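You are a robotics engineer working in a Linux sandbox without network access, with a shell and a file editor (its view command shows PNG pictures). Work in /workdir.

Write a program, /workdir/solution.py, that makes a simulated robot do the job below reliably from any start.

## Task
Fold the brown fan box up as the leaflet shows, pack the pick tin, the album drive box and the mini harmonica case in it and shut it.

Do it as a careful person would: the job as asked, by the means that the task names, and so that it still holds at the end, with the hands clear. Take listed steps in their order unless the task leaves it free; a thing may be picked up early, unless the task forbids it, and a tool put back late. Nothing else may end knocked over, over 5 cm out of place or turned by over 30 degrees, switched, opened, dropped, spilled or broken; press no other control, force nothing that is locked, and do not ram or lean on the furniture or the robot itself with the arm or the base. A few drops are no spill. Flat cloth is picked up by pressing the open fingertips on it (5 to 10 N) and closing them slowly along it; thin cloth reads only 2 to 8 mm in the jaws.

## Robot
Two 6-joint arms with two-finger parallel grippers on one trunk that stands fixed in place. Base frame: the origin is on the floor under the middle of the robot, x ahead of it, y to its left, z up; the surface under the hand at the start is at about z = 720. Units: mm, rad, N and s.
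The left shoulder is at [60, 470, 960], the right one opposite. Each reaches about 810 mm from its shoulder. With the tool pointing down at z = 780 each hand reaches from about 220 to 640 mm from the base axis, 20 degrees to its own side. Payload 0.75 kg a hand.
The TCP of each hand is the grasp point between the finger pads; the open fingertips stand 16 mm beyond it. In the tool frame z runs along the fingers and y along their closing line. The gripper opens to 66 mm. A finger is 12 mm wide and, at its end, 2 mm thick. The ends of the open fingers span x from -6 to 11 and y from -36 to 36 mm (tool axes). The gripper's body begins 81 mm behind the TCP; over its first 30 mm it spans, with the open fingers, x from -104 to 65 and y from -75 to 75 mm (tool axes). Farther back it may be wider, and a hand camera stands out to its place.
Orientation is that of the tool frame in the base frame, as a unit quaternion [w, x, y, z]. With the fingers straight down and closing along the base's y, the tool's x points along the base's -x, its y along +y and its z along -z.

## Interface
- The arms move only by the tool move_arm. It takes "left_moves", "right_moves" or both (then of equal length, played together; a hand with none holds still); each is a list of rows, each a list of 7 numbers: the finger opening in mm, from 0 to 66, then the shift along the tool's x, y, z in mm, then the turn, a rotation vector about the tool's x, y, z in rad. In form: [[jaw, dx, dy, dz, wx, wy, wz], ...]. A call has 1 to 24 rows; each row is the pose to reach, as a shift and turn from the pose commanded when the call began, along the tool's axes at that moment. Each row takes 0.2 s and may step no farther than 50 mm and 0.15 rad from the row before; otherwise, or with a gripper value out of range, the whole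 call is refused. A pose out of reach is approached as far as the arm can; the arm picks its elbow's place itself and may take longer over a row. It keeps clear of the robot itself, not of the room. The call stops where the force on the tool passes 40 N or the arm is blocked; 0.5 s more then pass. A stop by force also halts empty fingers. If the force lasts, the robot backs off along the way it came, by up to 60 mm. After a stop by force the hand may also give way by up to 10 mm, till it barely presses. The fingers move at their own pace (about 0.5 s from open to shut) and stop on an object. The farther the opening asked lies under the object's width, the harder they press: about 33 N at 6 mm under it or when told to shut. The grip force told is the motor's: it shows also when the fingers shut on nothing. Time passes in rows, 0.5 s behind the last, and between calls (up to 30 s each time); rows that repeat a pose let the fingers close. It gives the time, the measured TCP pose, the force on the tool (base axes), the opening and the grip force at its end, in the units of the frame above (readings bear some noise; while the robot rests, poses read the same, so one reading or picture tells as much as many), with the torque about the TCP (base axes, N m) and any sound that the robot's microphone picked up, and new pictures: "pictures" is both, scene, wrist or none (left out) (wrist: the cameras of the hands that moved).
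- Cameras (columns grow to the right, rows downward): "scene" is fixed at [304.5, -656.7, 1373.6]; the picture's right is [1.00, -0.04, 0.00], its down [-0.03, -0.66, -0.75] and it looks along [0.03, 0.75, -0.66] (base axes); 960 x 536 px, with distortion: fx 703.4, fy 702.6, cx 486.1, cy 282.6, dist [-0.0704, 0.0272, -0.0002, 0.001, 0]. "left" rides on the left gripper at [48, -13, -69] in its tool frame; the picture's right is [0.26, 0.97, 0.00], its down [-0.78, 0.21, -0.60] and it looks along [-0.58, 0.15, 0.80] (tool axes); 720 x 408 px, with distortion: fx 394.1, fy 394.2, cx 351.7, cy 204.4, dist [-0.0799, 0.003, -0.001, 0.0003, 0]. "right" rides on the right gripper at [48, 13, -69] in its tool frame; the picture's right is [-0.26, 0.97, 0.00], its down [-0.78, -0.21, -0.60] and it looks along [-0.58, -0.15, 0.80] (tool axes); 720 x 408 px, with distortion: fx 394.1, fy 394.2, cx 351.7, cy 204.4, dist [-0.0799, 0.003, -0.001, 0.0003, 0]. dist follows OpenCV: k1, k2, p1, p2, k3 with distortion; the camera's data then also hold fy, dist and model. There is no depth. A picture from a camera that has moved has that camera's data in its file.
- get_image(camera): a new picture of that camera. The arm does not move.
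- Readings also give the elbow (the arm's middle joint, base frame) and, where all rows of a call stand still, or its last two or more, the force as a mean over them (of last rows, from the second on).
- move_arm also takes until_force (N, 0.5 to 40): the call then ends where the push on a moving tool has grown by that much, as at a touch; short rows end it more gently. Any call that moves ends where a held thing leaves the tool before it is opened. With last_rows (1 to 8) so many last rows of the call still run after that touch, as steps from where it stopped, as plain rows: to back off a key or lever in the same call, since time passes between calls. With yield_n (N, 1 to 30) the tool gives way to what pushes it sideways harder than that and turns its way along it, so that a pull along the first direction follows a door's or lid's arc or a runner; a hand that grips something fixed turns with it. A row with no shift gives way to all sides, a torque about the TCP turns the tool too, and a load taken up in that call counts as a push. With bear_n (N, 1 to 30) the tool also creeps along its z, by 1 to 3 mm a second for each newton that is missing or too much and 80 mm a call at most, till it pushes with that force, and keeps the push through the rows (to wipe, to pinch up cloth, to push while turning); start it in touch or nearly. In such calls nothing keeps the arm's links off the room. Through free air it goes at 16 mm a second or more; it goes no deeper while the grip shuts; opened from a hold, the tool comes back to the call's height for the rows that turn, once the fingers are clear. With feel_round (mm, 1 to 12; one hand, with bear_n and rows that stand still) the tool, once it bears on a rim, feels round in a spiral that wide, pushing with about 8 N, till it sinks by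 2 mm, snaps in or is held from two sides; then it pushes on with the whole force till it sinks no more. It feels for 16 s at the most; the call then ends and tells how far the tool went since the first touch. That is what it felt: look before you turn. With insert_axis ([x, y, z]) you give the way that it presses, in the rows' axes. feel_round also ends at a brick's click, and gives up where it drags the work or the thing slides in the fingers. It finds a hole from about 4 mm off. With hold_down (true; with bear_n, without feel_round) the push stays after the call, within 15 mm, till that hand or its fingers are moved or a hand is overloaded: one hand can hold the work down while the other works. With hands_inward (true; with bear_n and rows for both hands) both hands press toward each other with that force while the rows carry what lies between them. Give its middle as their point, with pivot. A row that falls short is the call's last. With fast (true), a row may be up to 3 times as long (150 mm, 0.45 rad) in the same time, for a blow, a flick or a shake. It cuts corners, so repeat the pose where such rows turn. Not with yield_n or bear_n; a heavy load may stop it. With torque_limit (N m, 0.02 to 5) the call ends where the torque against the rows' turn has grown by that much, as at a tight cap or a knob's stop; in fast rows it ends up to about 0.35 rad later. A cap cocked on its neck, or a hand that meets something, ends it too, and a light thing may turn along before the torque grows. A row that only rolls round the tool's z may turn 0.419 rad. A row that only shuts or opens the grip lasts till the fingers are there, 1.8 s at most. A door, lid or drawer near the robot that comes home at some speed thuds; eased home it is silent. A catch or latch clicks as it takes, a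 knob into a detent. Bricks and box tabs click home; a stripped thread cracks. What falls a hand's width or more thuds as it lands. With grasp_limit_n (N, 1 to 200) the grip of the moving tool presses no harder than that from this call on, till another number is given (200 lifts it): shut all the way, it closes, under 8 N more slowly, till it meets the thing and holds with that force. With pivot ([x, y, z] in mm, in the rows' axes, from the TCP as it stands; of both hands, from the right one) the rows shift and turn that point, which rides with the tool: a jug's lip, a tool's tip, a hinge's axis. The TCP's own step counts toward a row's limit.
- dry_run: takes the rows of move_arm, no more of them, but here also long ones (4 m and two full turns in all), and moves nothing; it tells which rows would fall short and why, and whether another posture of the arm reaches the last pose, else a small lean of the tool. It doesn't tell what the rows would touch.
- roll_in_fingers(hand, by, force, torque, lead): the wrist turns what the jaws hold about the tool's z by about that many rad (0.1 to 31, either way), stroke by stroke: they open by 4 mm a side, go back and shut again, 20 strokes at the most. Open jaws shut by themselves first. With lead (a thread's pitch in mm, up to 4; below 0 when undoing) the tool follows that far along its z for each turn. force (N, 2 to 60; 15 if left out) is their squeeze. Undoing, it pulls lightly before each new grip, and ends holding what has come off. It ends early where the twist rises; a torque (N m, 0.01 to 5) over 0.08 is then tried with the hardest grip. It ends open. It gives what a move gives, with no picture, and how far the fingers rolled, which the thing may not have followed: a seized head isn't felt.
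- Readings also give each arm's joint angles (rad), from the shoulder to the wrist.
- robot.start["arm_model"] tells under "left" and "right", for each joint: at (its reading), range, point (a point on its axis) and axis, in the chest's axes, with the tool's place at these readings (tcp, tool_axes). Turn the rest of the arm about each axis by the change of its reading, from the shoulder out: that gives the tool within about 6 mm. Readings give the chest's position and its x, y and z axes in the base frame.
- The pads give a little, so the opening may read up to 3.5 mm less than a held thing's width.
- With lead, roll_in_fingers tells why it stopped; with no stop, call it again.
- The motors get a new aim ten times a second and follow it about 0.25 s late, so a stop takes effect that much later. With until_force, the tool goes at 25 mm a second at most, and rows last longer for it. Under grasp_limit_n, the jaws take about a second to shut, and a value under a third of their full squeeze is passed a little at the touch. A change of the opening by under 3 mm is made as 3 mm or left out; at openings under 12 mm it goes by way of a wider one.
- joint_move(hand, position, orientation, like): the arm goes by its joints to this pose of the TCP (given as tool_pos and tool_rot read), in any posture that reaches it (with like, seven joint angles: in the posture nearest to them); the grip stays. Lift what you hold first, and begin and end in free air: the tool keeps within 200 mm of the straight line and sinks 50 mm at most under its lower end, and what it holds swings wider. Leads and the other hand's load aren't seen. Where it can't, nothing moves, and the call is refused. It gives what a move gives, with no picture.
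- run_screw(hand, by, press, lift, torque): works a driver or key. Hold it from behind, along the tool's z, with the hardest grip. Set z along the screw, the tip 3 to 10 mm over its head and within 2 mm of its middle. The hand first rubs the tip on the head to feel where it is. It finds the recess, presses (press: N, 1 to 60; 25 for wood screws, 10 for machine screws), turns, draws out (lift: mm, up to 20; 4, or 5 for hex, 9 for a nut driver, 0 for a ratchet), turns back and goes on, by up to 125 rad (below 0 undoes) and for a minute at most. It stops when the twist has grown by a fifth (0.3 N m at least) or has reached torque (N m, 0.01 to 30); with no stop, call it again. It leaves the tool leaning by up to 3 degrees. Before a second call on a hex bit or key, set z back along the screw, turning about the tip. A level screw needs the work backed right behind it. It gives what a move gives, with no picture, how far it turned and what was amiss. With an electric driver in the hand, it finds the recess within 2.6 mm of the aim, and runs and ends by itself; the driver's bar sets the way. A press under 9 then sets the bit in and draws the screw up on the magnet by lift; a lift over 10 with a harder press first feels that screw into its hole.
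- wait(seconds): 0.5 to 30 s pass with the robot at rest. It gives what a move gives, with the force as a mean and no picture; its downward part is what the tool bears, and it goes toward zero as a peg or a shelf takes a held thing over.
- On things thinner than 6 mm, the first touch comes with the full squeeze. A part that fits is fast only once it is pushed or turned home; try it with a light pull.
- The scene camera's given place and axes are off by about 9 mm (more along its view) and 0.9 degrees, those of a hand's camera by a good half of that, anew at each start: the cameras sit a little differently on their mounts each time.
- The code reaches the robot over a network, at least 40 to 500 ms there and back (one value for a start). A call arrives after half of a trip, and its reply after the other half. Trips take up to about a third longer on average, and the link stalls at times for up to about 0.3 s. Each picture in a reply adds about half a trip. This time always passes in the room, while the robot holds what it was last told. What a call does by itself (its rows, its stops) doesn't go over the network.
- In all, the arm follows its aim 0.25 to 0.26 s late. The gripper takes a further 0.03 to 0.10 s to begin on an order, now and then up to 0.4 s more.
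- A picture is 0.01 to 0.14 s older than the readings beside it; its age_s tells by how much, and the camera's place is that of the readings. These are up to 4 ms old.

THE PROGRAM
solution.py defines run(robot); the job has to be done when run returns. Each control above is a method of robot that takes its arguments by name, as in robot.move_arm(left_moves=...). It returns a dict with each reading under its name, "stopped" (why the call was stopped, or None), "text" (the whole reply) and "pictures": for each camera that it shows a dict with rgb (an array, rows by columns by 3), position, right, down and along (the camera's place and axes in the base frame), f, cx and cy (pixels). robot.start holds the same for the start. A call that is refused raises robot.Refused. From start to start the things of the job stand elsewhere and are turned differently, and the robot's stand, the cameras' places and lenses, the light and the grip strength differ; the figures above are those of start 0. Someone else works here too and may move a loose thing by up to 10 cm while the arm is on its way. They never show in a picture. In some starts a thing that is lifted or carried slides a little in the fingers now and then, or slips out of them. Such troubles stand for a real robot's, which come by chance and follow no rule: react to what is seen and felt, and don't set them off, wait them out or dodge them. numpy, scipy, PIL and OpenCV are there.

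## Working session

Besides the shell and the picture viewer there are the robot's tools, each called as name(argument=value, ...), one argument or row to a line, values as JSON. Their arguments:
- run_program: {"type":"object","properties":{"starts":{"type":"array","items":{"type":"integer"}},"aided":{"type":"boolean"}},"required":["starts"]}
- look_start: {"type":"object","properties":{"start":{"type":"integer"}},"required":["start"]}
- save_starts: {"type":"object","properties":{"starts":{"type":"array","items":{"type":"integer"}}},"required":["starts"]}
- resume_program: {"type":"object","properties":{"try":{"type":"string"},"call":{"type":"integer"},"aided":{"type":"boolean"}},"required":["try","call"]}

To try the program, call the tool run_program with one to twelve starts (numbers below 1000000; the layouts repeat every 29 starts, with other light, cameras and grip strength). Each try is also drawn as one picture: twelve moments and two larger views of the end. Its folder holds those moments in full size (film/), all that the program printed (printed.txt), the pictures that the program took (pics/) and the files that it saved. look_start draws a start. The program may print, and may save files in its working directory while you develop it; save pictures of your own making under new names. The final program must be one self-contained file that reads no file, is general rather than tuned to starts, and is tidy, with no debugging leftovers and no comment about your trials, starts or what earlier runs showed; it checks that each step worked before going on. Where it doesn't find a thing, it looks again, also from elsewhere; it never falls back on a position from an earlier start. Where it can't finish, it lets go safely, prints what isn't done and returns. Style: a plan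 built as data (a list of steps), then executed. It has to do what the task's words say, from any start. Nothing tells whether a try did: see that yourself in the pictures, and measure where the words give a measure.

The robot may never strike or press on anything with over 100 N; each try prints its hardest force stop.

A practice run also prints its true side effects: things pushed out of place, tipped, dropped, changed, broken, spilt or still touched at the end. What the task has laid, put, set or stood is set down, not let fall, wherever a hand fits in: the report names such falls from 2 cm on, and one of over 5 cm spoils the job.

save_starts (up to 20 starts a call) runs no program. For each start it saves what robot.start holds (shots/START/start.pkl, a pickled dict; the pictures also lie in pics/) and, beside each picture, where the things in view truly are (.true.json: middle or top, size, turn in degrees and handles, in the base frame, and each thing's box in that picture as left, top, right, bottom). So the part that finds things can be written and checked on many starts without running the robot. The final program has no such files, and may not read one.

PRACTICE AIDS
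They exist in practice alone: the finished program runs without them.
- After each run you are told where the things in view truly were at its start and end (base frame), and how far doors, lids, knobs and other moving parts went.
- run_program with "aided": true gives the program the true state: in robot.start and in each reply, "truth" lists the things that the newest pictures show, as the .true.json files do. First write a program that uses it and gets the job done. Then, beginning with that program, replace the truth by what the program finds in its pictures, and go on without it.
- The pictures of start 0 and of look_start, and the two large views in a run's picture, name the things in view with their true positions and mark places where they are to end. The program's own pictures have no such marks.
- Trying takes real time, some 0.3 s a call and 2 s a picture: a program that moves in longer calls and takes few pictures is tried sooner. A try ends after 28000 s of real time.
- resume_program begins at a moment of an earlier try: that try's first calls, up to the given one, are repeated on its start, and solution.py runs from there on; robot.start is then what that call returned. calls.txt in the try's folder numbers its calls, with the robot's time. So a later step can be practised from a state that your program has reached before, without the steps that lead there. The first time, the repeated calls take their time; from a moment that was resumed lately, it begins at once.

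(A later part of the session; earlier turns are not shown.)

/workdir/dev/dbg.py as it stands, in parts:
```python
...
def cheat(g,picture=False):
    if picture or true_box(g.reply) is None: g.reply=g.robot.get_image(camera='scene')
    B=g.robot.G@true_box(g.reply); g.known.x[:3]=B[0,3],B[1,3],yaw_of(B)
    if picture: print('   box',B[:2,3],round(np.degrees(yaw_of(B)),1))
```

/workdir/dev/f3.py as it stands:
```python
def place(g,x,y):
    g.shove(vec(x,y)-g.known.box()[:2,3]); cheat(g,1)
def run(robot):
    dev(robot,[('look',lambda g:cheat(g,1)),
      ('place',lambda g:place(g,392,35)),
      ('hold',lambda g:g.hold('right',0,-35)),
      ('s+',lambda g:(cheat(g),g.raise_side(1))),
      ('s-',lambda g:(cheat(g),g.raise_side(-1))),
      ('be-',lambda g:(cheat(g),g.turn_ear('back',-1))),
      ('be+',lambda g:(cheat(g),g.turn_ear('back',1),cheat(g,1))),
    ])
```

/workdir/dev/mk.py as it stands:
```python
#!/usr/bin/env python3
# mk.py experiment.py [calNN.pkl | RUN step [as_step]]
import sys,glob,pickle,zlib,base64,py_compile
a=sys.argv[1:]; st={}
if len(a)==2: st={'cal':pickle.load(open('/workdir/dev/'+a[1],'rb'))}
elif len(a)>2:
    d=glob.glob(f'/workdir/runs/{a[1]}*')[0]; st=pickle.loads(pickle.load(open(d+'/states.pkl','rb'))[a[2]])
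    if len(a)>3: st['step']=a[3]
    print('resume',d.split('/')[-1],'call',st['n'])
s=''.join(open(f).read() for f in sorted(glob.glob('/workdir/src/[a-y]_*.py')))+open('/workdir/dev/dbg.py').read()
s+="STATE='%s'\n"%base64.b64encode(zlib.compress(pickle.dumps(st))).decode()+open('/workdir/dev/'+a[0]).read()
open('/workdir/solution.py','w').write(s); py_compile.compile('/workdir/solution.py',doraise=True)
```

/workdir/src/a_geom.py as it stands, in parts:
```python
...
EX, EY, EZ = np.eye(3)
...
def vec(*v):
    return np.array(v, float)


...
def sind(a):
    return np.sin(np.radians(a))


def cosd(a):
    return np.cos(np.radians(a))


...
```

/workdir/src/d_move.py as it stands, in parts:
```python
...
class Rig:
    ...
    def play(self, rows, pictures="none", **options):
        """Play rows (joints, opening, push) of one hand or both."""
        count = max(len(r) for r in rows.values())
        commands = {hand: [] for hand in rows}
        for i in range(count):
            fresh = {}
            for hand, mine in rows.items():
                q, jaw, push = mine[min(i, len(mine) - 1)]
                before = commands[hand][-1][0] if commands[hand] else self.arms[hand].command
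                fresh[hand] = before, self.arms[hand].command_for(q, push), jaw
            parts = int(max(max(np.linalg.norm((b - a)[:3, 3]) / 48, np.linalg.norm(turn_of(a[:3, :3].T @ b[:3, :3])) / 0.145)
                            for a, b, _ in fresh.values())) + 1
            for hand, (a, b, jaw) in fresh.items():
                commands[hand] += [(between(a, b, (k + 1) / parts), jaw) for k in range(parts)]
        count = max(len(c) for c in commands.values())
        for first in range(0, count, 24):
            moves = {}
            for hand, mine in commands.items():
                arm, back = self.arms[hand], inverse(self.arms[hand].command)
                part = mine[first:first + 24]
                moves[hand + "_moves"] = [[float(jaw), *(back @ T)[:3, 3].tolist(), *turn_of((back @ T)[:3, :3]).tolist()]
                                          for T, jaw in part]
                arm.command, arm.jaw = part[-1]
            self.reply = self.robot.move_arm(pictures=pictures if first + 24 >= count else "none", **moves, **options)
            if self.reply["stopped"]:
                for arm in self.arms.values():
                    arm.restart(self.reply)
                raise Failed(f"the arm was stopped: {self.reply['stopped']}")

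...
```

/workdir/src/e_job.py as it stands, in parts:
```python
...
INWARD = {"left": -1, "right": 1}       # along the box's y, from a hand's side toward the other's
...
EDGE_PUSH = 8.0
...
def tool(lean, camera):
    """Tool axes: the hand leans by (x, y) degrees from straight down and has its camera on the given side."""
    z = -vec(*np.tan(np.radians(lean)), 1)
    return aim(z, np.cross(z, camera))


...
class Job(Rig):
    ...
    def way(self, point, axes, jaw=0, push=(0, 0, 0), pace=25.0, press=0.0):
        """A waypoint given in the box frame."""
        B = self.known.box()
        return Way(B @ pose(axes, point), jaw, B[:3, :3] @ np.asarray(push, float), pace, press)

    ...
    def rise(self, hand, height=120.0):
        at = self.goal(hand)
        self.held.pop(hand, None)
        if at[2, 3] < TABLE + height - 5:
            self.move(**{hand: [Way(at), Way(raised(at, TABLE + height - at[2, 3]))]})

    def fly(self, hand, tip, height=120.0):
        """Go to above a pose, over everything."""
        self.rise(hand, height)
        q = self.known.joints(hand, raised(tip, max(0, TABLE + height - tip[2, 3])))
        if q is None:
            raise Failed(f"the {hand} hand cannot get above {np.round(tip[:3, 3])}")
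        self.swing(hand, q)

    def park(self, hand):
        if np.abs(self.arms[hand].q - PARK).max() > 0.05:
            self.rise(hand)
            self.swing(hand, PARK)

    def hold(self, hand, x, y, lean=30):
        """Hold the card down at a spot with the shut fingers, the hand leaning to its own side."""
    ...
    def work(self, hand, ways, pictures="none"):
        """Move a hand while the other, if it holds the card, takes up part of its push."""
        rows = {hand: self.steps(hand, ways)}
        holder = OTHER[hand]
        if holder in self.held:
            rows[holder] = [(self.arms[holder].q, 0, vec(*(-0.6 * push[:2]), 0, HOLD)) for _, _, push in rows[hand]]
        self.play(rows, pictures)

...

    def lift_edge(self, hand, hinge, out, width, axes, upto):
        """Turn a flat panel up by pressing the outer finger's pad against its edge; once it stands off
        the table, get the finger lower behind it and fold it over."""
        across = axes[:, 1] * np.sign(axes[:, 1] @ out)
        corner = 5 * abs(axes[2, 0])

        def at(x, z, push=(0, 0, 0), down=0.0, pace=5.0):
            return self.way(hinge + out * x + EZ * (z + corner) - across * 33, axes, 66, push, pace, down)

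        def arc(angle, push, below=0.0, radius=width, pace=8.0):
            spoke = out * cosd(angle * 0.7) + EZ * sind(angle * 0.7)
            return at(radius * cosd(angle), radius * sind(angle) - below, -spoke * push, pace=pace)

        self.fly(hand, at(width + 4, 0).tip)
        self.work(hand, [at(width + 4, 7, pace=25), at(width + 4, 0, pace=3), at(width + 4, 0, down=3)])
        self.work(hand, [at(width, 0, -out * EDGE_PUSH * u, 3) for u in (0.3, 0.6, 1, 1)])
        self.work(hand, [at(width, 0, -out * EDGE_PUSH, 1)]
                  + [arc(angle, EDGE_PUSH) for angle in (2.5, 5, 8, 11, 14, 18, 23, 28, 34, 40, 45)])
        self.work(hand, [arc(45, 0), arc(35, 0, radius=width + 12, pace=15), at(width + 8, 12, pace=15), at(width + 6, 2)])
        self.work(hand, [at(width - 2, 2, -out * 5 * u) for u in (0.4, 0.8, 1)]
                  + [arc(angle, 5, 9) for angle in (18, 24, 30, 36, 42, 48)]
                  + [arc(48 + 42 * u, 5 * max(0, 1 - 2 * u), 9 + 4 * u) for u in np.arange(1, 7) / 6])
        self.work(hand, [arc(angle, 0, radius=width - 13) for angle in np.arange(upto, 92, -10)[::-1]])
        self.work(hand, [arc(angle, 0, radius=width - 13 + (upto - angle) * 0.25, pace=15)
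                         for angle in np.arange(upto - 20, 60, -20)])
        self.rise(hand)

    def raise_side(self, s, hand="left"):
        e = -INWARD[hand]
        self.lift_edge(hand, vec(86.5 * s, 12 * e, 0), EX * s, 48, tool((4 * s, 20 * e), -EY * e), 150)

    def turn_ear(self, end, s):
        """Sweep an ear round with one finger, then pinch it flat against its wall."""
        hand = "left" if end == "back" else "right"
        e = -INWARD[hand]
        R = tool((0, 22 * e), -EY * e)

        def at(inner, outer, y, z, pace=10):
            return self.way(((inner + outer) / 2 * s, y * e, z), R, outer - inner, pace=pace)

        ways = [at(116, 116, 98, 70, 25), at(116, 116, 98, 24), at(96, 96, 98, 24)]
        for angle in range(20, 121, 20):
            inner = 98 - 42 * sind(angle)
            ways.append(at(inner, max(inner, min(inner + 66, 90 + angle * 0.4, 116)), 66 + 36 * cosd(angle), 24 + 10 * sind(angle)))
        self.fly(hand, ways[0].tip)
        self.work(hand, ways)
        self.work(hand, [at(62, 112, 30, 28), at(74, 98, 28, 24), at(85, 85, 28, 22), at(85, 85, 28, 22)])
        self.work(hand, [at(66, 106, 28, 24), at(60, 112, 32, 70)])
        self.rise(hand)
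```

resume_program(
  try="016_start17",
  call=9,
  aided=true,
)

```text
start 17: the program ran to its end; ended at 82 s after 29 calls; force stops 0; side effects: fan box is still touched; picture: runs/027_start17/film.png
truly, at the start (base frame, mm): brown fan box middle [441.0, 89.0, 722.0], turned 8.0 degrees; pick tin middle [438.0, -224.0, 732.0], turned 85.0 degrees; brown fan box inside top [441.0, 90.0, 723.0], turned 8.0 degrees; album drive box middle [364.0, -223.0, 733.0], turned 89.0 degrees; mini harmonica case middle [294.0, -222.0, 734.0], turned 94.0 degrees; folded tour t-shirt middle [431.0, -441.0, 772.0], turned -90.0 degrees; folded tour t-shirt middle [427.0, -439.0, 751.0], turned -89.0 degrees; merchandise tray middle [366.0, -223.0, 725.0], turned 89.0 degrees; folded tour t-shirt middle [427.0, -445.0, 730.0], turned -91.0 degrees; brown fan box left side middle [332.0, 72.0, 722.0], turned to 0.0 degrees (shut 90.0, open 0.0); brown fan box left front ear middle [346.0, -21.0, 722.0], turned to -0.0 degrees (shut 90.0, open 0.0); brown fan box left back ear middle [318.0, 164.0, 721.0], turned to 0.0 degrees (shut 90.0, open 0.0); brown fan box front wall middle [455.0, -4.0, 722.0], turned to -0.0 degrees (shut 90.0, open 0.0); brown fan box wall top middle [459.0, -31.0, 722.0], turned to -0.0 degrees (shut 90.0, open 0.0); brown fan box inner wall middle [463.0, -57.0, 722.0], turned to 0.0 degrees (shut 90.0, open 0.0); brown fan box back wall middle [428.0, 181.0, 722.0], turned to 0.2 degrees (shut 90.0, open 0.0)
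truly, at the end (base frame, mm): brown fan box middle [398.0, 39.0, 721.0], turned 4.0 degrees; brown fan box inside top [397.0, 40.0, 723.0], turned 4.0 degrees; mini harmonica case middle [294.0, -222.0, 734.0], turned 94.0 degrees; brown fan box front wall middle [404.0, -55.0, 722.0], turned to 0.1 degrees (shut 90.0, open 0.0); brown fan box wall top middle [406.0, -82.0, 722.0], turned to 0.0 degrees (shut 90.0, open 0.0); brown fan box inner wall middle [408.0, -109.0, 722.0], turned to -0.0 degrees (shut 90.0, open 0.0); brown fan box left side middle [299.0, 31.0, 742.0], turned to 59.8 degrees (shut 90.0, open 0.0); brown fan box left front ear middle [306.0, -63.0, 742.0], turned to 0.1 degrees (shut 90.0, open 0.0); brown fan box right side middle [498.0, 46.0, 741.0], turned to 54.1 degrees (shut 90.0, open 0.0); brown fan box right front ear middle [505.0, -49.0, 741.0], turned to 0.1 degrees (shut 90.0, open 0.0); brown fan box right back ear middle [491.0, 138.0, 741.0], turned to -0.1 degrees (shut 90.0, open 0.0); brown fan box left back ear middle [318.0, 99.0, 756.0], turned to 90.2 degrees (shut 90.0, open 0.0); brown fan box back wall middle [391.0, 132.0, 722.0], turned to 0.1 degrees (shut 90.0, open 0.0); brown fan box right lid wing middle [484.0, 229.0, 722.0], turned to 0.1 degrees (shut 90.0, open 0.0); brown fan box lid middle [385.0, 219.0, 722.0], turned to -0.1 degrees (shut 90.0, open 0.0); merchandise tray middle [366.0, -223.0, 725.0], turned 89.0 degrees
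truly, parts that move: brown fan box left side turns from 90 (shut) to 0 (open) degrees: 0 at the start, 0 to 129.1 on the way, 59.8 at the end; brown fan box left front ear turns from 90 (shut) to 0 (open) degrees: -0 at the start, -0 to 0.2 on the way, 0.1 at the end; brown fan box left back ear turns from 90 (shut) to 0 (open) degrees: 0 at the start, 0 to 172.1 on the way, 90.2 at the end; brown fan box front wall turns from 90 (shut) to 0 (open) degrees: -0 at the start, -0 to 0.2 on the way, 0.1 at the end; brown fan box wall top turns from 90 (shut) to 0 (open) degrees: -0 at the start, -0 to -0 on the way, 0 at the end; brown fan box inner wall turns from 90 (shut) to 0 (open) degrees: 0 at the start, 0 to 0 on the way, -0 at the end; brown fan box back wall turns from 90 (shut) to 0 (open) degrees: 0.2 at the start, 0 to 0.2 on the way, 0.1 at the end; brown fan box right side turns from 90 (shut) to 0 (open) degrees: 0.2 at the start, 0.2 to 107.3 on the way, 54.1 at the end
== s+ @ 9
11 l [105  12   3] e[ 0  0 -1] F[ 5 -3 10] w65 |  
12 l [101  15   3] e[-1  3 -1] F[19 -3  4] w66 |  box[-1  0] 1 
13 l [85 18 36] e[-3  6 -2] F[16 -4 -2] w66 | s+=45 box[-2  1] 2 
14 l [109  12   8] e[1 0 2] F[ 3 -2  2] w66 | s+=18 box[-3  1] 2 
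15 l [63 17 41] e[10  5  2] F[ 11 -11  -4] w66 | s+=75 box[-3  2] 3 
16 l [42 16 32] e[19  4 11] F[ 6 -1  6] w66 | s+=107 box[-3  1] 3 
17 l [73 13 55] e[ 1  1 -1] F[-8  8  1] w66 | s+=54 box[-4  1] 3 
18 l [ 75  12 118] e[ 3  0 -2] F[ 0 -1 -5] w66 |  box[-4  1] 3 
== s- @ 18
20 l [-106   14    3] e[-1  2 -1] F[0 4 8] w66 |  
21 l [-101   14    4] e[0 2 0] F[-13   3   9] w66 |  
22 l [-89  17  33] e[-1  5 -5] F[-12   5  -2] w66 | s-=38 box[ 2 -2] -2 
23 l [-109   12    6] e[-1  0  0] F[-2  5  3] w66 | s-=14 box[ 2 -2] -2 
24 l [-70   8  37] e[-17  -4  -2] F[-8  8  5] w66 | s-=66 box[ 2 -2] -2 
25 l [-37   4  22] e[-14  -8   1] F[-7  4  6] w66 | s-=129 box[ 2 -2] -2 
26 l [-73  11  57] e[ 0 -1  1] F[ 4 -7 -4] w66 | s-=65 box[ 3 -2] -3 
27 l [-74  11 122] e[-1 -1  2] F[-1  1 -4] w66 |  box[ 3 -2] -3 
== be- @ 27
29 l [-88  50  31] e[ 1  2 -1] F[-3  7  2] w53 | be-=119 s-=61 
30 l [-83  28  24] e[2 0 2] F[-6 12 13] w7 | be-=172 s-=89 
31 l [-86  31  71] e[ 0 -1  1] F[ 3 -6 -5] w52 | be-=91 s-=60 
32 l [-87  32 122] e[-1  0  2] F[ 0  0 -5] w52 |  
== be+ @ 32
34 l [87 47 34] e[-1 -1  2] F[-4  4  2] w56 | s+=58 
35 l [93 34 28] e[8 6 6] F[-6  8 14] w3 | s+=86 box[ 2 -2] -1 
36 l [87 32 71] e[1 0 1] F[ 8 -9 -3] w53 | s+=54 box[ 2 -2] -1 
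37 l [ 86  31 118] e[ 0 -1 -2] F[-1  0 -5] w53 |  box[ 2 -1] -1 
   box [398.3  35.4] 3.7
== end @ 38
{'s+': 54, 's-': 60, 'be-': 91}
```

```bash
cd /workdir; python3 - <<'E'
s=open('src/e_job.py').read()
s=s.replace('''        def arc(angle, push, below=0.0, radius=width, pace=8.0):
            spoke = out * cosd(angle * 0.7) + EZ * sind(angle * 0.7)
            return at(radius * cosd(angle), radius * sind(angle) - below, -spoke * push, pace=pace)
''','''        def arc(angle, push, below=0.0, radius=width, pace=8.0, bend=0.0):
            spoke = out * cosd(angle * 0.7) + EZ * sind(angle * 0.7)
            ahead = EZ * cosd(angle) - out * sind(angle)
            return at(radius * cosd(angle), radius * sind(angle) - below, ahead * bend - spoke * push, pace=pace)
''')
s=s.replace('''[arc(48 + 42 * u, 5 * max(0, 1 - 2 * u), 9 + 4 * u) for u in np.arange(1, 7) / 6])''','''[arc(48 + 42 * u, 5 * (1 - u), 9 + 4 * u, bend=spring * u) for u in np.arange(1, 7) / 6])''')
s=s.replace('''[arc(angle, 0, radius=width - 13) for angle''','''[arc(angle, 0, radius=width - 13, bend=spring * (1 + (angle - 90) / 90)) for angle''')
s=s.replace('width, axes, upto):','width, axes, upto, spring):').replace('-EY * e), 150)','-EY * e), 145, 3.5)')
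s=s.replace('ways = [at(116, 116, 98, 70, 25), at(116, 116, 98, 24), at(96, 96, 98, 24)]','ways = [at(126, 126, 98, 70, 25), at(126, 126, 98, 24), at(96, 96, 98, 24)]')
open('src/e_job.py','w').write(s)
s=open('dev/f3.py').read()
s=s.replace("""      ('be+',lambda g:(cheat(g),g.turn_ear('back',1),cheat(g,1))),
""","""      ('be+',lambda g:(cheat(g),g.turn_ear('back',1))),
      ('swap',lambda g:(g.park('right'),cheat(g,1),g.hold('left',0,20))),
      ('fe-',lambda g:(cheat(g),g.turn_ear('front',-1))),
      ('fe+',lambda g:(cheat(g),g.turn_ear('front',1),g.reply.update(g.robot.get_image(camera='right')),cheat(g,1))),
""")
open('dev/f3.py','w').write(s)
E
python3 dev/mk.py f3.py 016 s+
```

```text
resume 016_start17 call 9
```

resume_program(
  try="016_start17",
  call=9,
  aided=true,
)

```text
start 17: the program ran to its end; ended at 95 s after 35 calls; force stops 1, the hardest at 40 N; side effects: fan box left front ear is still touched; picture: runs/028_start17/film.png
truly, at the start (base frame, mm): brown fan box middle [441.0, 89.0, 722.0], turned 8.0 degrees; pick tin middle [438.0, -224.0, 732.0], turned 85.0 degrees; brown fan box inside top [441.0, 90.0, 723.0], turned 8.0 degrees; album drive box middle [364.0, -223.0, 733.0], turned 89.0 degrees; mini harmonica case middle [294.0, -222.0, 734.0], turned 94.0 degrees; folded tour t-shirt middle [431.0, -441.0, 772.0], turned -90.0 degrees; folded tour t-shirt middle [427.0, -439.0, 751.0], turned -89.0 degrees; merchandise tray middle [366.0, -223.0, 725.0], turned 89.0 degrees; folded tour t-shirt middle [427.0, -445.0, 730.0], turned -91.0 degrees; brown fan box left side middle [332.0, 72.0, 722.0], turned to 0.0 degrees (shut 90.0, open 0.0); brown fan box left front ear middle [346.0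, -21.0, 722.0], turned to -0.0 degrees (shut 90.0, open 0.0); brown fan box left back ear middle [318.0, 164.0, 721.0], turned to 0.0 degrees (shut 90.0, open 0.0); brown fan box front wall middle [455.0, -4.0, 722.0], turned to -0.0 degrees (shut 90.0, open 0.0); brown fan box wall top middle [459.0, -31.0, 722.0], turned to -0.0 degrees (shut 90.0, open 0.0); brown fan box inner wall middle [463.0, -57.0, 722.0], turned to 0.0 degrees (shut 90.0, open 0.0); brown fan box back wall middle [428.0, 181.0, 722.0], turned to 0.2 degrees (shut 90.0, open 0.0)
truly, at the end (base frame, mm): brown fan box middle [412.0, 53.0, 724.0], turned 7.0 degrees; brown fan box inside top [412.0, 55.0, 726.0], turned 7.0 degrees; mini harmonica case middle [294.0, -222.0, 734.0], turned 94.0 degrees; brown fan box left front ear middle [357.0, -46.0, 745.0], turned to 20.4 degrees (shut 90.0, open 0.0); brown fan box back wall middle [401.0, 146.0, 722.0], turned to 2.3 degrees (shut 90.0, open 0.0); brown fan box left side middle [336.0, 45.0, 746.0], turned to 114.1 degrees (shut 90.0, open 0.0); brown fan box left back ear middle [322.0, 136.0, 743.0], turned to -5.5 degrees (shut 90.0, open 0.0); brown fan box right side middle [506.0, 66.0, 747.0], turned to 70.6 degrees (shut 90.0, open 0.0); brown fan box front wall middle [424.0, -39.0, 724.0], turned to -8.3 degrees (shut 90.0, open 0.0); brown fan box wall top middle [427.0, -66.0, 722.0], turned to 3.5 degrees (shut 90.0, open 0.0); brown fan box right back ear middle [493.0, 157.0, 744.0], turned to 3.4 degrees (shut 90.0, open 0.0); brown fan box inner wall middle [430.0, -93.0, 721.0], turned to 2.7 degrees (shut 90.0, open 0.0); brown fan box lid middle [390.0, 233.0, 722.0], turned to -0.1 degrees (shut 90.0, open 0.0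); brown fan box right front ear middle [518.0, -28.0, 750.0], turned to -0.9 degrees (shut 90.0, open 0.0); merchandise tray middle [366.0, -223.0, 725.0], turned 89.0 degrees; brown fan box left lid wing middle [291.0, 224.0, 722.0], turned to 0.1 degrees (shut 90.0, open 0.0)
truly, parts that move: brown fan box left side turns from 90 (shut) to 0 (open) degrees: 0 at the start, 0 to 143.1 on the way, 114.1 at the end; brown fan box left front ear turns from 90 (shut) to 0 (open) degrees: -0 at the start, -16 to 20.5 on the way, 20.4 at the end; brown fan box left back ear turns from 90 (shut) to 0 (open) degrees: 0 at the start, -16 to 0.3 on the way, -5.5 at the end; brown fan box front wall turns from 90 (shut) to 0 (open) degrees: -0 at the start, -8.5 to 1.1 on the way, -8.3 at the end; brown fan box wall top turns from 90 (shut) to 0 (open) degrees: -0 at the start, -0 to 3.6 on the way, 3.5 at the end; brown fan box inner wall turns from 90 (shut) to 0 (open) degrees: 0 at the start, 0 to 2.7 on the way, 2.7 at the end; brown fan box back wall turns from 90 (shut) to 0 (open) degrees: 0.2 at the start, -1.7 to 2.4 on the way, 2.3 at the end; brown fan box right side turns from 90 (shut) to 0 (open) degrees: 0.2 at the start, 0.2 to 138.6 on the way, 70.6 at the end
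F[-14   4   9] w66 |  
22 l [-89  16  33] e[-1  4 -5] F[-12   4  -2] w66 | s-=38 box[ 2 -2] -2 
23 l [-109   12    6] e[-1  0  0] F[-2  5  4] w66 | s-=14 box[ 2 -2] -2 
24 l [-47  12  41] e[7 0 2] F[-7  6  5] w66 | s-=98 box[ 2 -1] -2 
25 l [-22  14  27] e[3 2 3] F[-9 10 17] w66 | s-=143 be-=-16 fe-=-16 box[ 2 -1] -2 
26 l [-77  11  56] e[ 0 -1  2] F[ 4 -7 -4] w66 | s-=73 be-=-6 fe-=-6 box[ 2 -1] -2 
27 l [-79  11 122] e[-2 -1  2] F[ 0  1 -5] w66 |  box[ 2 -1] -2 
== be- @ 27
29 l [-125  100   46] e[-36  52  13] F[ 1 -1  3] w0 |  left hand out of reach, approached as far as the arm can: row 5 (row 5: the arm would meet the robot's body; short by 6.0 mm and 0.0 rad) 
30 l [-126  101   43] e[-41  73  21] F[-1  2  1] w52 |  left hand out of reach, approached as far as the arm can: row 1 (row 1: the arm would meet the robot's body; short by 9.0 mm and 0.0 rad) 
31 l [-129  107   96] e[-43  75  26] F[ 2 -5 -5] w53 |  
32 l [-129  108  146] e[-43  76  26] F[ 0  0 -5] w53 |  
== be+ @ 32
34 l [113  71  35] e[24 23  2] F[-4 12  6] w55 | be+=17 s+=101 back=-2 lid=1 
35 l [93 33 23] e[8 5 1] F[-5  5  7] w0 | s+=107 be+=11 
36 l [86 34 69] e[ 0  2 -1] F[ 4 -4 -3] w52 | s+=72 be+=3 back=0 lid=0 
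37 l [ 87  32 121] e[1 0 1] F[ 0  0 -3] w52 |  
== swap @ 37
38 r [  0 -35 121] e[ 0 -1  1] F[ 0  0 -4] w0 |  
   box [396.7  37.6] 5.3
42 l [-1 22  5] e[-1  2  1] F[-3  8 22] w0 |  
== fe- @ 42
44 r [-80 -83  27] e[  9 -35  -6] F[2 1 4] w57 | fe-=20 back=2 s-=114 s+=71 front=-8 top=4 inner=3 box[17 11] 1 tilt 2 stopped in row 19 (right hand): the force on the tool passed its limit at 40 N (the readings are from after the stop); the commanded pose is now the measured one
                                      ~^^^
  File "solution.py", line 771, in <lambda>
    ('fe-',lambda g:(cheat(g),g.turn_ear('front',-1))),
                              ~~~~~~~~~~^^^^^^^^^^^^
  File "solution.py", line 691, in turn_ear
    self.work(hand, ways)
    ~~~~~~~~~^^^^^^^^^^^^
  File "solution.py", line 630, in work
    self.play(rows, pictures)
    ~~~~~~~~~^^^^^^^^^^^^^^^^
  File "solution.py", line 546, in play
    raise Failed(f"the arm was stopped: {self.reply['stopped']}")
<run_path>.Failed: the arm was stopped: stopped in row 19 (right hand): the force on the tool passed its limit at 40 N (the readings are from after the stop); the commanded pose is now the measured one

{'s+': 71, 'fe+': 0, 'be+': 3, 's-': 114, 'be-': -6, 'fe-': 20, 'back': 2, 'lid': 0, 'front': -8, 'top': 4, 'inner': 3}
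```

```bash
cd /workdir; python3 - <<'E'
s=open('src/e_job.py').read()
a=s.index('    def turn_ear')
s=s[:a]+'''    def turn_ear(self, end, s, upto=150):
        """Sweep an ear round with the outer finger."""
        hand = "left" if end == "back" else "right"
        e = -INWARD[hand]
        R = tool((3 * s, 20 * e), -EY * e)

        def at(x, y, z, jaw, push=(0, 0), pace=10):
            return self.way(((x - jaw / 2) * s, y * e, z), R, jaw, (push[0] * s, push[1] * e, 0), pace)

        def swept(angle, radius=38.0, bend=1.0):
            ahead = -vec(cosd(angle), sind(angle))
            x, y = vec(88, 66) + radius * vec(-sind(angle), cosd(angle)) + (0, 5 * sind(angle))
            return at(x, y, 11 + 16 * sind(min(angle, 90)), np.interp(angle, (0, 60), (50, 26)),
                      ahead * bend * (0.8 + angle / 150))

        ways = [at(126, 104, 62, 60, pace=25), at(122, 104, 11, 56, pace=15)]
        self.fly(hand, ways[0].tip)
        self.work(hand, ways + [swept(angle) for angle in range(0, 61, 15)])
        self.work(hand, [swept(angle) for angle in range(75, upto + 1, 15)])
        self.work(hand, [swept(angle, bend=0) for angle in range(upto - 20, 50, -20)])
        self.rise(hand)
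'''
open('src/e_job.py','w').write(s)
s=open('src/d_move.py').read()
s=s.replace('''            if self.reply["stopped"]:
''','''            if self.reply["stopped"] or "out of reach" in self.reply["text"]:
''').replace('''{self.reply['stopped']}''','''{self.reply['stopped'] or 'out of reach'}''')
open('src/d_move.py','w').write(s)
E
python3 dev/mk.py f3.py 028 be-
```

```text
resume 028_start17 call 27
```

resume_program(
  try="028_start17",
  call=27,
  aided=true,
)

```text
start 17: the program ran to its end; ended at 118 s after 27 calls; force stops 0; side effects: fan box is still touched; picture: runs/029_start17/film.png
truly, at the start (base frame, mm): brown fan box middle [441.0, 89.0, 722.0], turned 8.0 degrees; pick tin middle [438.0, -224.0, 732.0], turned 85.0 degrees; brown fan box inside top [441.0, 90.0, 723.0], turned 8.0 degrees; album drive box middle [364.0, -223.0, 733.0], turned 89.0 degrees; mini harmonica case middle [294.0, -222.0, 734.0], turned 94.0 degrees; folded tour t-shirt middle [431.0, -441.0, 772.0], turned -90.0 degrees; folded tour t-shirt middle [427.0, -439.0, 751.0], turned -89.0 degrees; merchandise tray middle [366.0, -223.0, 725.0], turned 89.0 degrees; folded tour t-shirt middle [427.0, -445.0, 730.0], turned -91.0 degrees; brown fan box left side middle [332.0, 72.0, 722.0], turned to 0.0 degrees (shut 90.0, open 0.0); brown fan box left front ear middle [346.0, -21.0, 722.0], turned to -0.0 degrees (shut 90.0, open 0.0); brown fan box left back ear middle [318.0, 164.0, 721.0], turned to 0.0 degrees (shut 90.0, open 0.0); brown fan box front wall middle [455.0, -4.0, 722.0], turned to -0.0 degrees (shut 90.0, open 0.0); brown fan box wall top middle [459.0, -31.0, 722.0], turned to -0.0 degrees (shut 90.0, open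 0.0); brown fan box inner wall middle [463.0, -57.0, 722.0], turned to 0.0 degrees (shut 90.0, open 0.0); brown fan box back wall middle [428.0, 181.0, 722.0], turned to 0.2 degrees (shut 90.0, open 0.0)
truly, at the end (base frame, mm): brown fan box middle [397.0, 40.0, 721.0], turned 5.0 degrees; pick tin middle [438.0, -224.0, 732.0], turned 85.0 degrees; brown fan box inside top [397.0, 41.0, 723.0], turned 5.0 degrees; album drive box middle [364.0, -223.0, 733.0], turned 89.0 degrees; mini harmonica case middle [294.0, -222.0, 734.0], turned 94.0 degrees; brown fan box back wall middle [388.0, 133.0, 721.0], turned to 0.1 degrees (shut 90.0, open 0.0); brown fan box left back ear middle [317.0, 103.0, 755.0], turned to 79.5 degrees (shut 90.0, open 0.0); brown fan box right back ear middle [467.0, 120.0, 755.0], turned to 73.3 degrees (shut 90.0, open 0.0); brown fan box left side middle [300.0, 31.0, 743.0], turned to 63.0 degrees (shut 90.0, open 0.0); brown fan box right side middle [496.0, 49.0, 742.0], turned to 58.6 degrees (shut 90.0, open 0.0); brown fan box right front ear middle [478.0, -26.0, 757.0], turned to 75.6 degrees (shut 90.0, open 0.0); brown fan box left front ear middle [332.0, -37.0, 756.0], turned to 81.1 degrees (shut 90.0, open 0.0); brown fan box front wall middle [405.0, -53.0, 722.0], turned to 0.1 degrees (shut 90.0, open 0.0); brown fan box wall top middle [408.0, -80.0, 722.0], turned to -0.0 degrees (shut 90.0, open 0.0); brown fan box lid middle [380.0, 220.0, 722.0], turned to -0.1 degrees (shut 90.0, open 0.0); brown fan box inner wall middle [410.0, -107.0, 722.0], turned to -0.0 degrees (shut 90.0, open 0.0)
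truly, parts that move: brown fan box left side turns from 90 (shut) to 0 (open) degrees: 0 at the start, 0 to 143.1 on the way, 63 at the end; brown fan box left front ear turns from 90 (shut) to 0 (open) degrees: -0 at the start, -16 to 158.3 on the way, 81.1 at the end; brown fan box left back ear turns from 90 (shut) to 0 (open) degrees: 0 at the start, -16 to 156.2 on the way, 79.5 at the end; brown fan box front wall turns from 90 (shut) to 0 (open) degrees: -0 at the start, -0 to 0.2 on the way, 0.1 at the end; brown fan box wall top turns from 90 (shut) to 0 (open) degrees: -0 at the start, -0 to -0 on the way, -0 at the end; brown fan box inner wall turns from 90 (shut) to 0 (open) degrees: 0 at the start, 0 to 0 on the way, -0 at the end; brown fan box back wall turns from 90 (shut) to 0 (open) degrees: 0.2 at the start, 0 to 0.2 on the way, 0.1 at the end; brown fan box right side turns from 90 (shut) to 0 (open) degrees: 0.2 at the start, 0.2 to 138.6 on the way, 58.6 at the end
== be- @ 27
29 l [-41  89  25] e[1 0 0] F[-4  6  3] w26 | be-=64 
30 l [-64  33  25] e[-8 -3 -2] F[-3  7  3] w26 | be-=156 s-=61 
31 l [-39  82  26] e[ 0 -2  0] F[ 4 -6 -5] w26 | be-=80 
32 l [-40  83 121] e[-1  0  1] F[ 0  0 -4] w26 |  
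== be+ @ 32
34 l [40 86 26] e[-2 -3  1] F[ 2  0 -5] w26 | be+=70 s+=74 
35 l [60 38 29] e[4 2 2] F[-8  7  2] w26 | be+=144 s+=58 
36 l [40 84 28] e[0 1 2] F[ 6 -6 -4] w26 | be+=74 
37 l [ 42  85 121] e[2 1 1] F[ 0  1 -4] w26 |  
== swap @ 37
38 r [ -1 -36 119] e[-1 -1 -1] F[-1  1 -6] w0 |  
   box [396.7  37.6] 4.8
42 l [-1 19  5] e[-1 -1  1] F[-1  2 20] w0 |  
== fe- @ 42
44 r [-43 -89  24] e[-1  0 -1] F[-7 -6  3] w26 | fe-=68 s-=73 
45 r [-65 -32  25] e[-9  4 -2] F[-5 -8  3] w26 | fe-=158 s-=62 
46 r [-40 -84  26] e[-1  0  0] F[ 6  7 -4] w26 | fe-=81 
47 r [-38 -84 122] e[ 1 -1  2] F[ 0  0 -5] w26 |  
== fe+ @ 47
49 r [ 39 -85  25] e[-4  4  0] F[ 0  0 -4] w26 | fe+=75 s+=73 
50 r [ 60 -36  29] e[ 4 -1  2] F[-12  -9   3] w26 | fe+=148 s+=58 
51 r [ 40 -84  25] e[ 1  0 -1] F[10  8 -5] w26 | fe+=78 
52 r [ 38 -86 121] e[-1 -2  1] F[ 1  1 -3] w26 | fe+=76 
   box [397.7  36.6] 4.8
== end @ 54
{'s+': 58, 'fe+': 76, 'be+': 74, 's-': 62, 'be-': 80, 'fe-': 81}
```

```bash
cd /workdir; cat >> src/e_job.py <<'E'

    def across_front(self, y, z, lean, jaw, finger, push=(0, 0), pace=10.0, down=0.0):
        """A waypoint for the right hand closing across the front wall; (y, z) is the place of the outer
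        (finger -1) or the inner (1) fingertip."""
        middle = vec(0, y, z) - finger * jaw / 2 * vec(0, cosd(lean), sind(lean))
        return self.way(middle, tool((0, -lean), -EX), jaw, (0, *push), pace, down)

    def raise_front(self):
        def at(y, z, lean=6, push=(0, 0), pace=5.0, down=0.0):
            return self.across_front(y, z, lean, 66, -1, push, pace, down)

        def arc(angle):
            return at(-120.5 - 48 * cosd(angle), 48 * sind(angle), 6, EDGE_PUSH * vec(cosd(angle * 0.7), -sind(angle * 0.7)), 8)

        self.fly("right", at(-173, 0).tip)
        self.work("right", [at(-173, 7, pace=25), at(-173, 0, pace=3), at(-173, 0, down=3)])
        self.work("right", [at(-168.5, 0, push=(EDGE_PUSH * u, 0), down=3) for u in (0.3, 0.6, 1, 1)])
        self.work("right", [at(-168.5, 0, push=(EDGE_PUSH, 0), down=1)]
                  + [arc(angle) for angle in (2.5, 5, 8, 11, 14, 18, 23, 28, 34, 40, 46, 52)])
        self.work("right", [at(-152, 37), at(-170, 32, 15, pace=15), at(-180, 12, 28, pace=15), at(-176, 3, 28)])
        path = [(2, 92), (8, 88), (16, 83), (25, 76), (35, 68), (47, 60), (60, 53), (75, 46), (90, 42), (104, 42)]
        ways = [at(-69 - r * cosd(a), r * sind(a), 28, (1 + a / 30, 0), 8) for a, r in path]
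        self.work("right", ways[:4])
        self.work("right", ways[4:])
        self.work("right", [at(-85, 45, 28, pace=15), at(-125, 60, 28, pace=15), at(-150, 100, 28, pace=25)])

    def roll_front(self):
        def at(y, z, lean, jaw, push=(0, 0), pace=8.0):
            return self.across_front(y, z, lean, jaw, 1, push, pace)

        self.work("right", [at(-150, 110, 28, 0, pace=25), at(-145, 65, 28, 0, pace=25), at(-90, 70, 28, 0, (1.5, 0), 12)])
        self.work("right", [at(-60, 75, 28, 45, (3, -1)), at(-43, 66, 28, 52, (2, -3))], "wrist")
        self.work("right", [at(-35, 50, 28, 42, (1, -4))], "wrist")
        self.work("right", [at(-39, 31, 15, 34, (0, -3))], "wrist")
        self.work("right", [at(-49, 18, 5, 23, (0, -1)), at(-58, 12, 0, 12)])
        self.work("right", [at(-64.5, 12, 0, 0)] * 3, "wrist")
        self.work("right", [at(-50, 12, 0, 30), at(-50, 70, 0, 30, pace=25)])
        self.rise("right")
E
python3 - <<'E'
s=open('/workdir/dev/f3.py').read()
s=s.replace("""g.reply.update(g.robot.get_image(camera='right')),cheat(g,1))),
""","""cheat(g,1))),
      ('rehold',lambda g:g.hold('left',0,45)),
      ('front',lambda g:(cheat(g),g.raise_front())),
      ('roll',lambda g:(cheat(g),g.roll_front(),cheat(g,1))),
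""")
open('/workdir/dev/f3.py','w').write(s)
E
python3 dev/mk.py f3.py 029 end rehold
```

```text
resume 029_start17 call 54
```

resume_program(
  try="029_start17",
  call=54,
  aided=true,
)

```text
start 17: the program ran to its end; ended at 159 s after 21 calls; force stops 0; side effects: fan box is still touched; picture: runs/030_start17/film.png
truly, at the start (base frame, mm): brown fan box middle [441.0, 89.0, 722.0], turned 8.0 degrees; pick tin middle [438.0, -224.0, 732.0], turned 85.0 degrees; brown fan box inside top [441.0, 90.0, 723.0], turned 8.0 degrees; album drive box middle [364.0, -223.0, 733.0], turned 89.0 degrees; mini harmonica case middle [294.0, -222.0, 734.0], turned 94.0 degrees; folded tour t-shirt middle [431.0, -441.0, 772.0], turned -90.0 degrees; folded tour t-shirt middle [427.0, -439.0, 751.0], turned -89.0 degrees; merchandise tray middle [366.0, -223.0, 725.0], turned 89.0 degrees; folded tour t-shirt middle [427.0, -445.0, 730.0], turned -91.0 degrees; brown fan box left side middle [332.0, 72.0, 722.0], turned to 0.0 degrees (shut 90.0, open 0.0); brown fan box left front ear middle [346.0, -21.0, 722.0], turned to -0.0 degrees (shut 90.0, open 0.0); brown fan box left back ear middle [318.0, 164.0, 721.0], turned to 0.0 degrees (shut 90.0, open 0.0); brown fan box front wall middle [455.0, -4.0, 722.0], turned to -0.0 degrees (shut 90.0, open 0.0); brown fan box wall top middle [459.0, -31.0, 722.0], turned to -0.0 degrees (shut 90.0, open 0.0); brown fan box inner wall middle [463.0, -57.0, 722.0], turned to 0.0 degrees (shut 90.0, open 0.0); brown fan box back wall middle [428.0, 181.0, 722.0], turned to 0.2 degrees (shut 90.0, open 0.0)
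truly, at the end (base frame, mm): brown fan box middle [398.0, 39.0, 721.0], turned 5.0 degrees; pick tin middle [438.0, -224.0, 732.0], turned 85.0 degrees; brown fan box inside top [398.0, 41.0, 723.0], turned 5.0 degrees; album drive box middle [364.0, -223.0, 733.0], turned 89.0 degrees; mini harmonica case middle [294.0, -222.0, 734.0], turned 94.0 degrees; brown fan box back wall middle [390.0, 132.0, 721.0], turned to 0.2 degrees (shut 90.0, open 0.0); brown fan box inner wall middle [405.0, -29.0, 788.0], turned to 4.3 degrees (shut 90.0, open 0.0); brown fan box left back ear middle [314.0, 102.0, 756.0], turned to 79.5 degrees (shut 90.0, open 0.0); brown fan box right back ear middle [470.0, 119.0, 756.0], turned to 73.2 degrees (shut 90.0, open 0.0); brown fan box wall top middle [406.0, -47.0, 768.0], turned to 62.1 degrees (shut 90.0, open 0.0); brown fan box front wall middle [406.0, -40.0, 744.0], turned to 66.0 degrees (shut 90.0, open 0.0); brown fan box left side middle [299.0, 29.0, 742.0], turned to 56.2 degrees (shut 90.0, open 0.0); brown fan box right side middle [498.0, 48.0, 741.0], turned to 55.5 degrees (shut 90.0, open 0.0); brown fan box lid middle [381.0, 219.0, 722.0], turned to -0.2 degrees (shut 90.0, open 0.0); brown fan box left front ear middle [329.0, -30.0, 758.0], turned to 97.9 degrees (shut 90.0, open 0.0); brown fan box left lid wing middle [281.0, 213.0, 722.0], turned to 0.1 degrees (shut 90.0, open 0.0)
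truly, parts that move: brown fan box left side turns from 90 (shut) to 0 (open) degrees: 0 at the start, 0 to 73.3 on the way, 56.2 at the end; brown fan box left front ear turns from 90 (shut) to 0 (open) degrees: -0 at the start, -5.5 to 171 on the way, 97.9 at the end; brown fan box left back ear turns from 90 (shut) to 0 (open) degrees: 0 at the start, -5.5 to 156.2 on the way, 79.5 at the end; brown fan box front wall turns from 90 (shut) to 0 (open) degrees: -0 at the start, -0.1 to 115.5 on the way, 66 at the end; brown fan box wall top turns from 90 (shut) to 0 (open) degrees: -0 at the start, -0 to 114.6 on the way, 62.1 at the end; brown fan box inner wall turns from 90 (shut) to 0 (open) degrees: 0 at the start, -3.3 to 17.5 on the way, 4.3 at the end; brown fan box back wall turns from 90 (shut) to 0 (open) degrees: 0.2 at the start, 0 to 0.2 on the way, 0.2 at the end; brown fan box right side turns from 90 (shut) to 0 (open) degrees: 71.3 at the start, 52.8 to 74 on the way, 55.5 at the end
== rehold @ 54
56 l [  2  22 122] e[3 1 2] F[ 0  1 -4] w0 |  
58 l [ 0 45  5] e[0 0 1] F[-1  1 22] w0 |  
== front @ 58
60 r [  -1 -138    3] e[-1  2  0] F[2 1 7] w66 |  
61 r [   0 -137    3] e[ 0 -1 -1] F[ -6 -17  12] w66 |  
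62 r [   1 -130   30] e[  1 -12 -11] F[ -4 -16   2] w66 | inner=18 top=17 
63 r [  -1 -148   17] e[-1 -1 -1] F[-6 -3  3] w66 | inner=3 top=2 
64 r [   2 -116   46] e[ 2 -7 -2] F[-1 -6 -4] w66 | inner=16 top=16 front=13 
65 r [ -2 -25  62] e[-2  4  6] F[ -7 -12   7] w66 | inner=5 top=6 front=110 fe+=141 fe-=147 s-=59 s+=55 
66 r [  -1 -123  117] e[-1 -2  1] F[ 9  5 -3] w66 | front=54 fe+=77 fe-=82 
== roll @ 66
67 r [ -3 -88  70] e[-3  2  0] F[-7 -6  2] w0 | top=7 front=74 fe+=79 
68 r [ -6 -62  55] e[-6  4  1] F[-7 -7  7] w52 | top=19 inner=13 front=105 fe-=126 fe+=124 s+=57 
69 r [ -5 -48  44] e[-5  6  4] F[-7 -5  9] w43 | top=33 inner=15 front=113 fe-=150 fe+=147 s-=57 s+=56 
70 r [ -5 -44  35] e[-5 11  9] F[-6 -1  9] w35 | top=66 front=115 fe-=158 fe+=158 s-=55 
71 r [ -5 -47  31] e[-5 17 19] F[-5 -2 20] w17 | top=114 inner=-3 fe-=171 fe+=171 s-=53 s+=53 
72 r [ -4 -47  32] e[-4 17 20] F[ 3  6 16] w17 |  
73 r [  0 -67  68] e[ 0 -2 -2] F[ 0  1 -4] w30 | inner=4 top=67 front=77 fe+=104 fe-=104 s-=56 s+=55 
74 r [  0 -67 118] e[ 0 -2 -2] F[ 1  0 -4] w30 | top=62 front=66 fe+=98 fe-=98 
   box [398.9  35.8] 5.0
== end @ 75
{'s+': 55, 'fe+': 98, 'be+': 74, 's-': 56, 'be-': 80, 'fe-': 98, 'inner': 4, 'top': 62, 'front': 66}
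```

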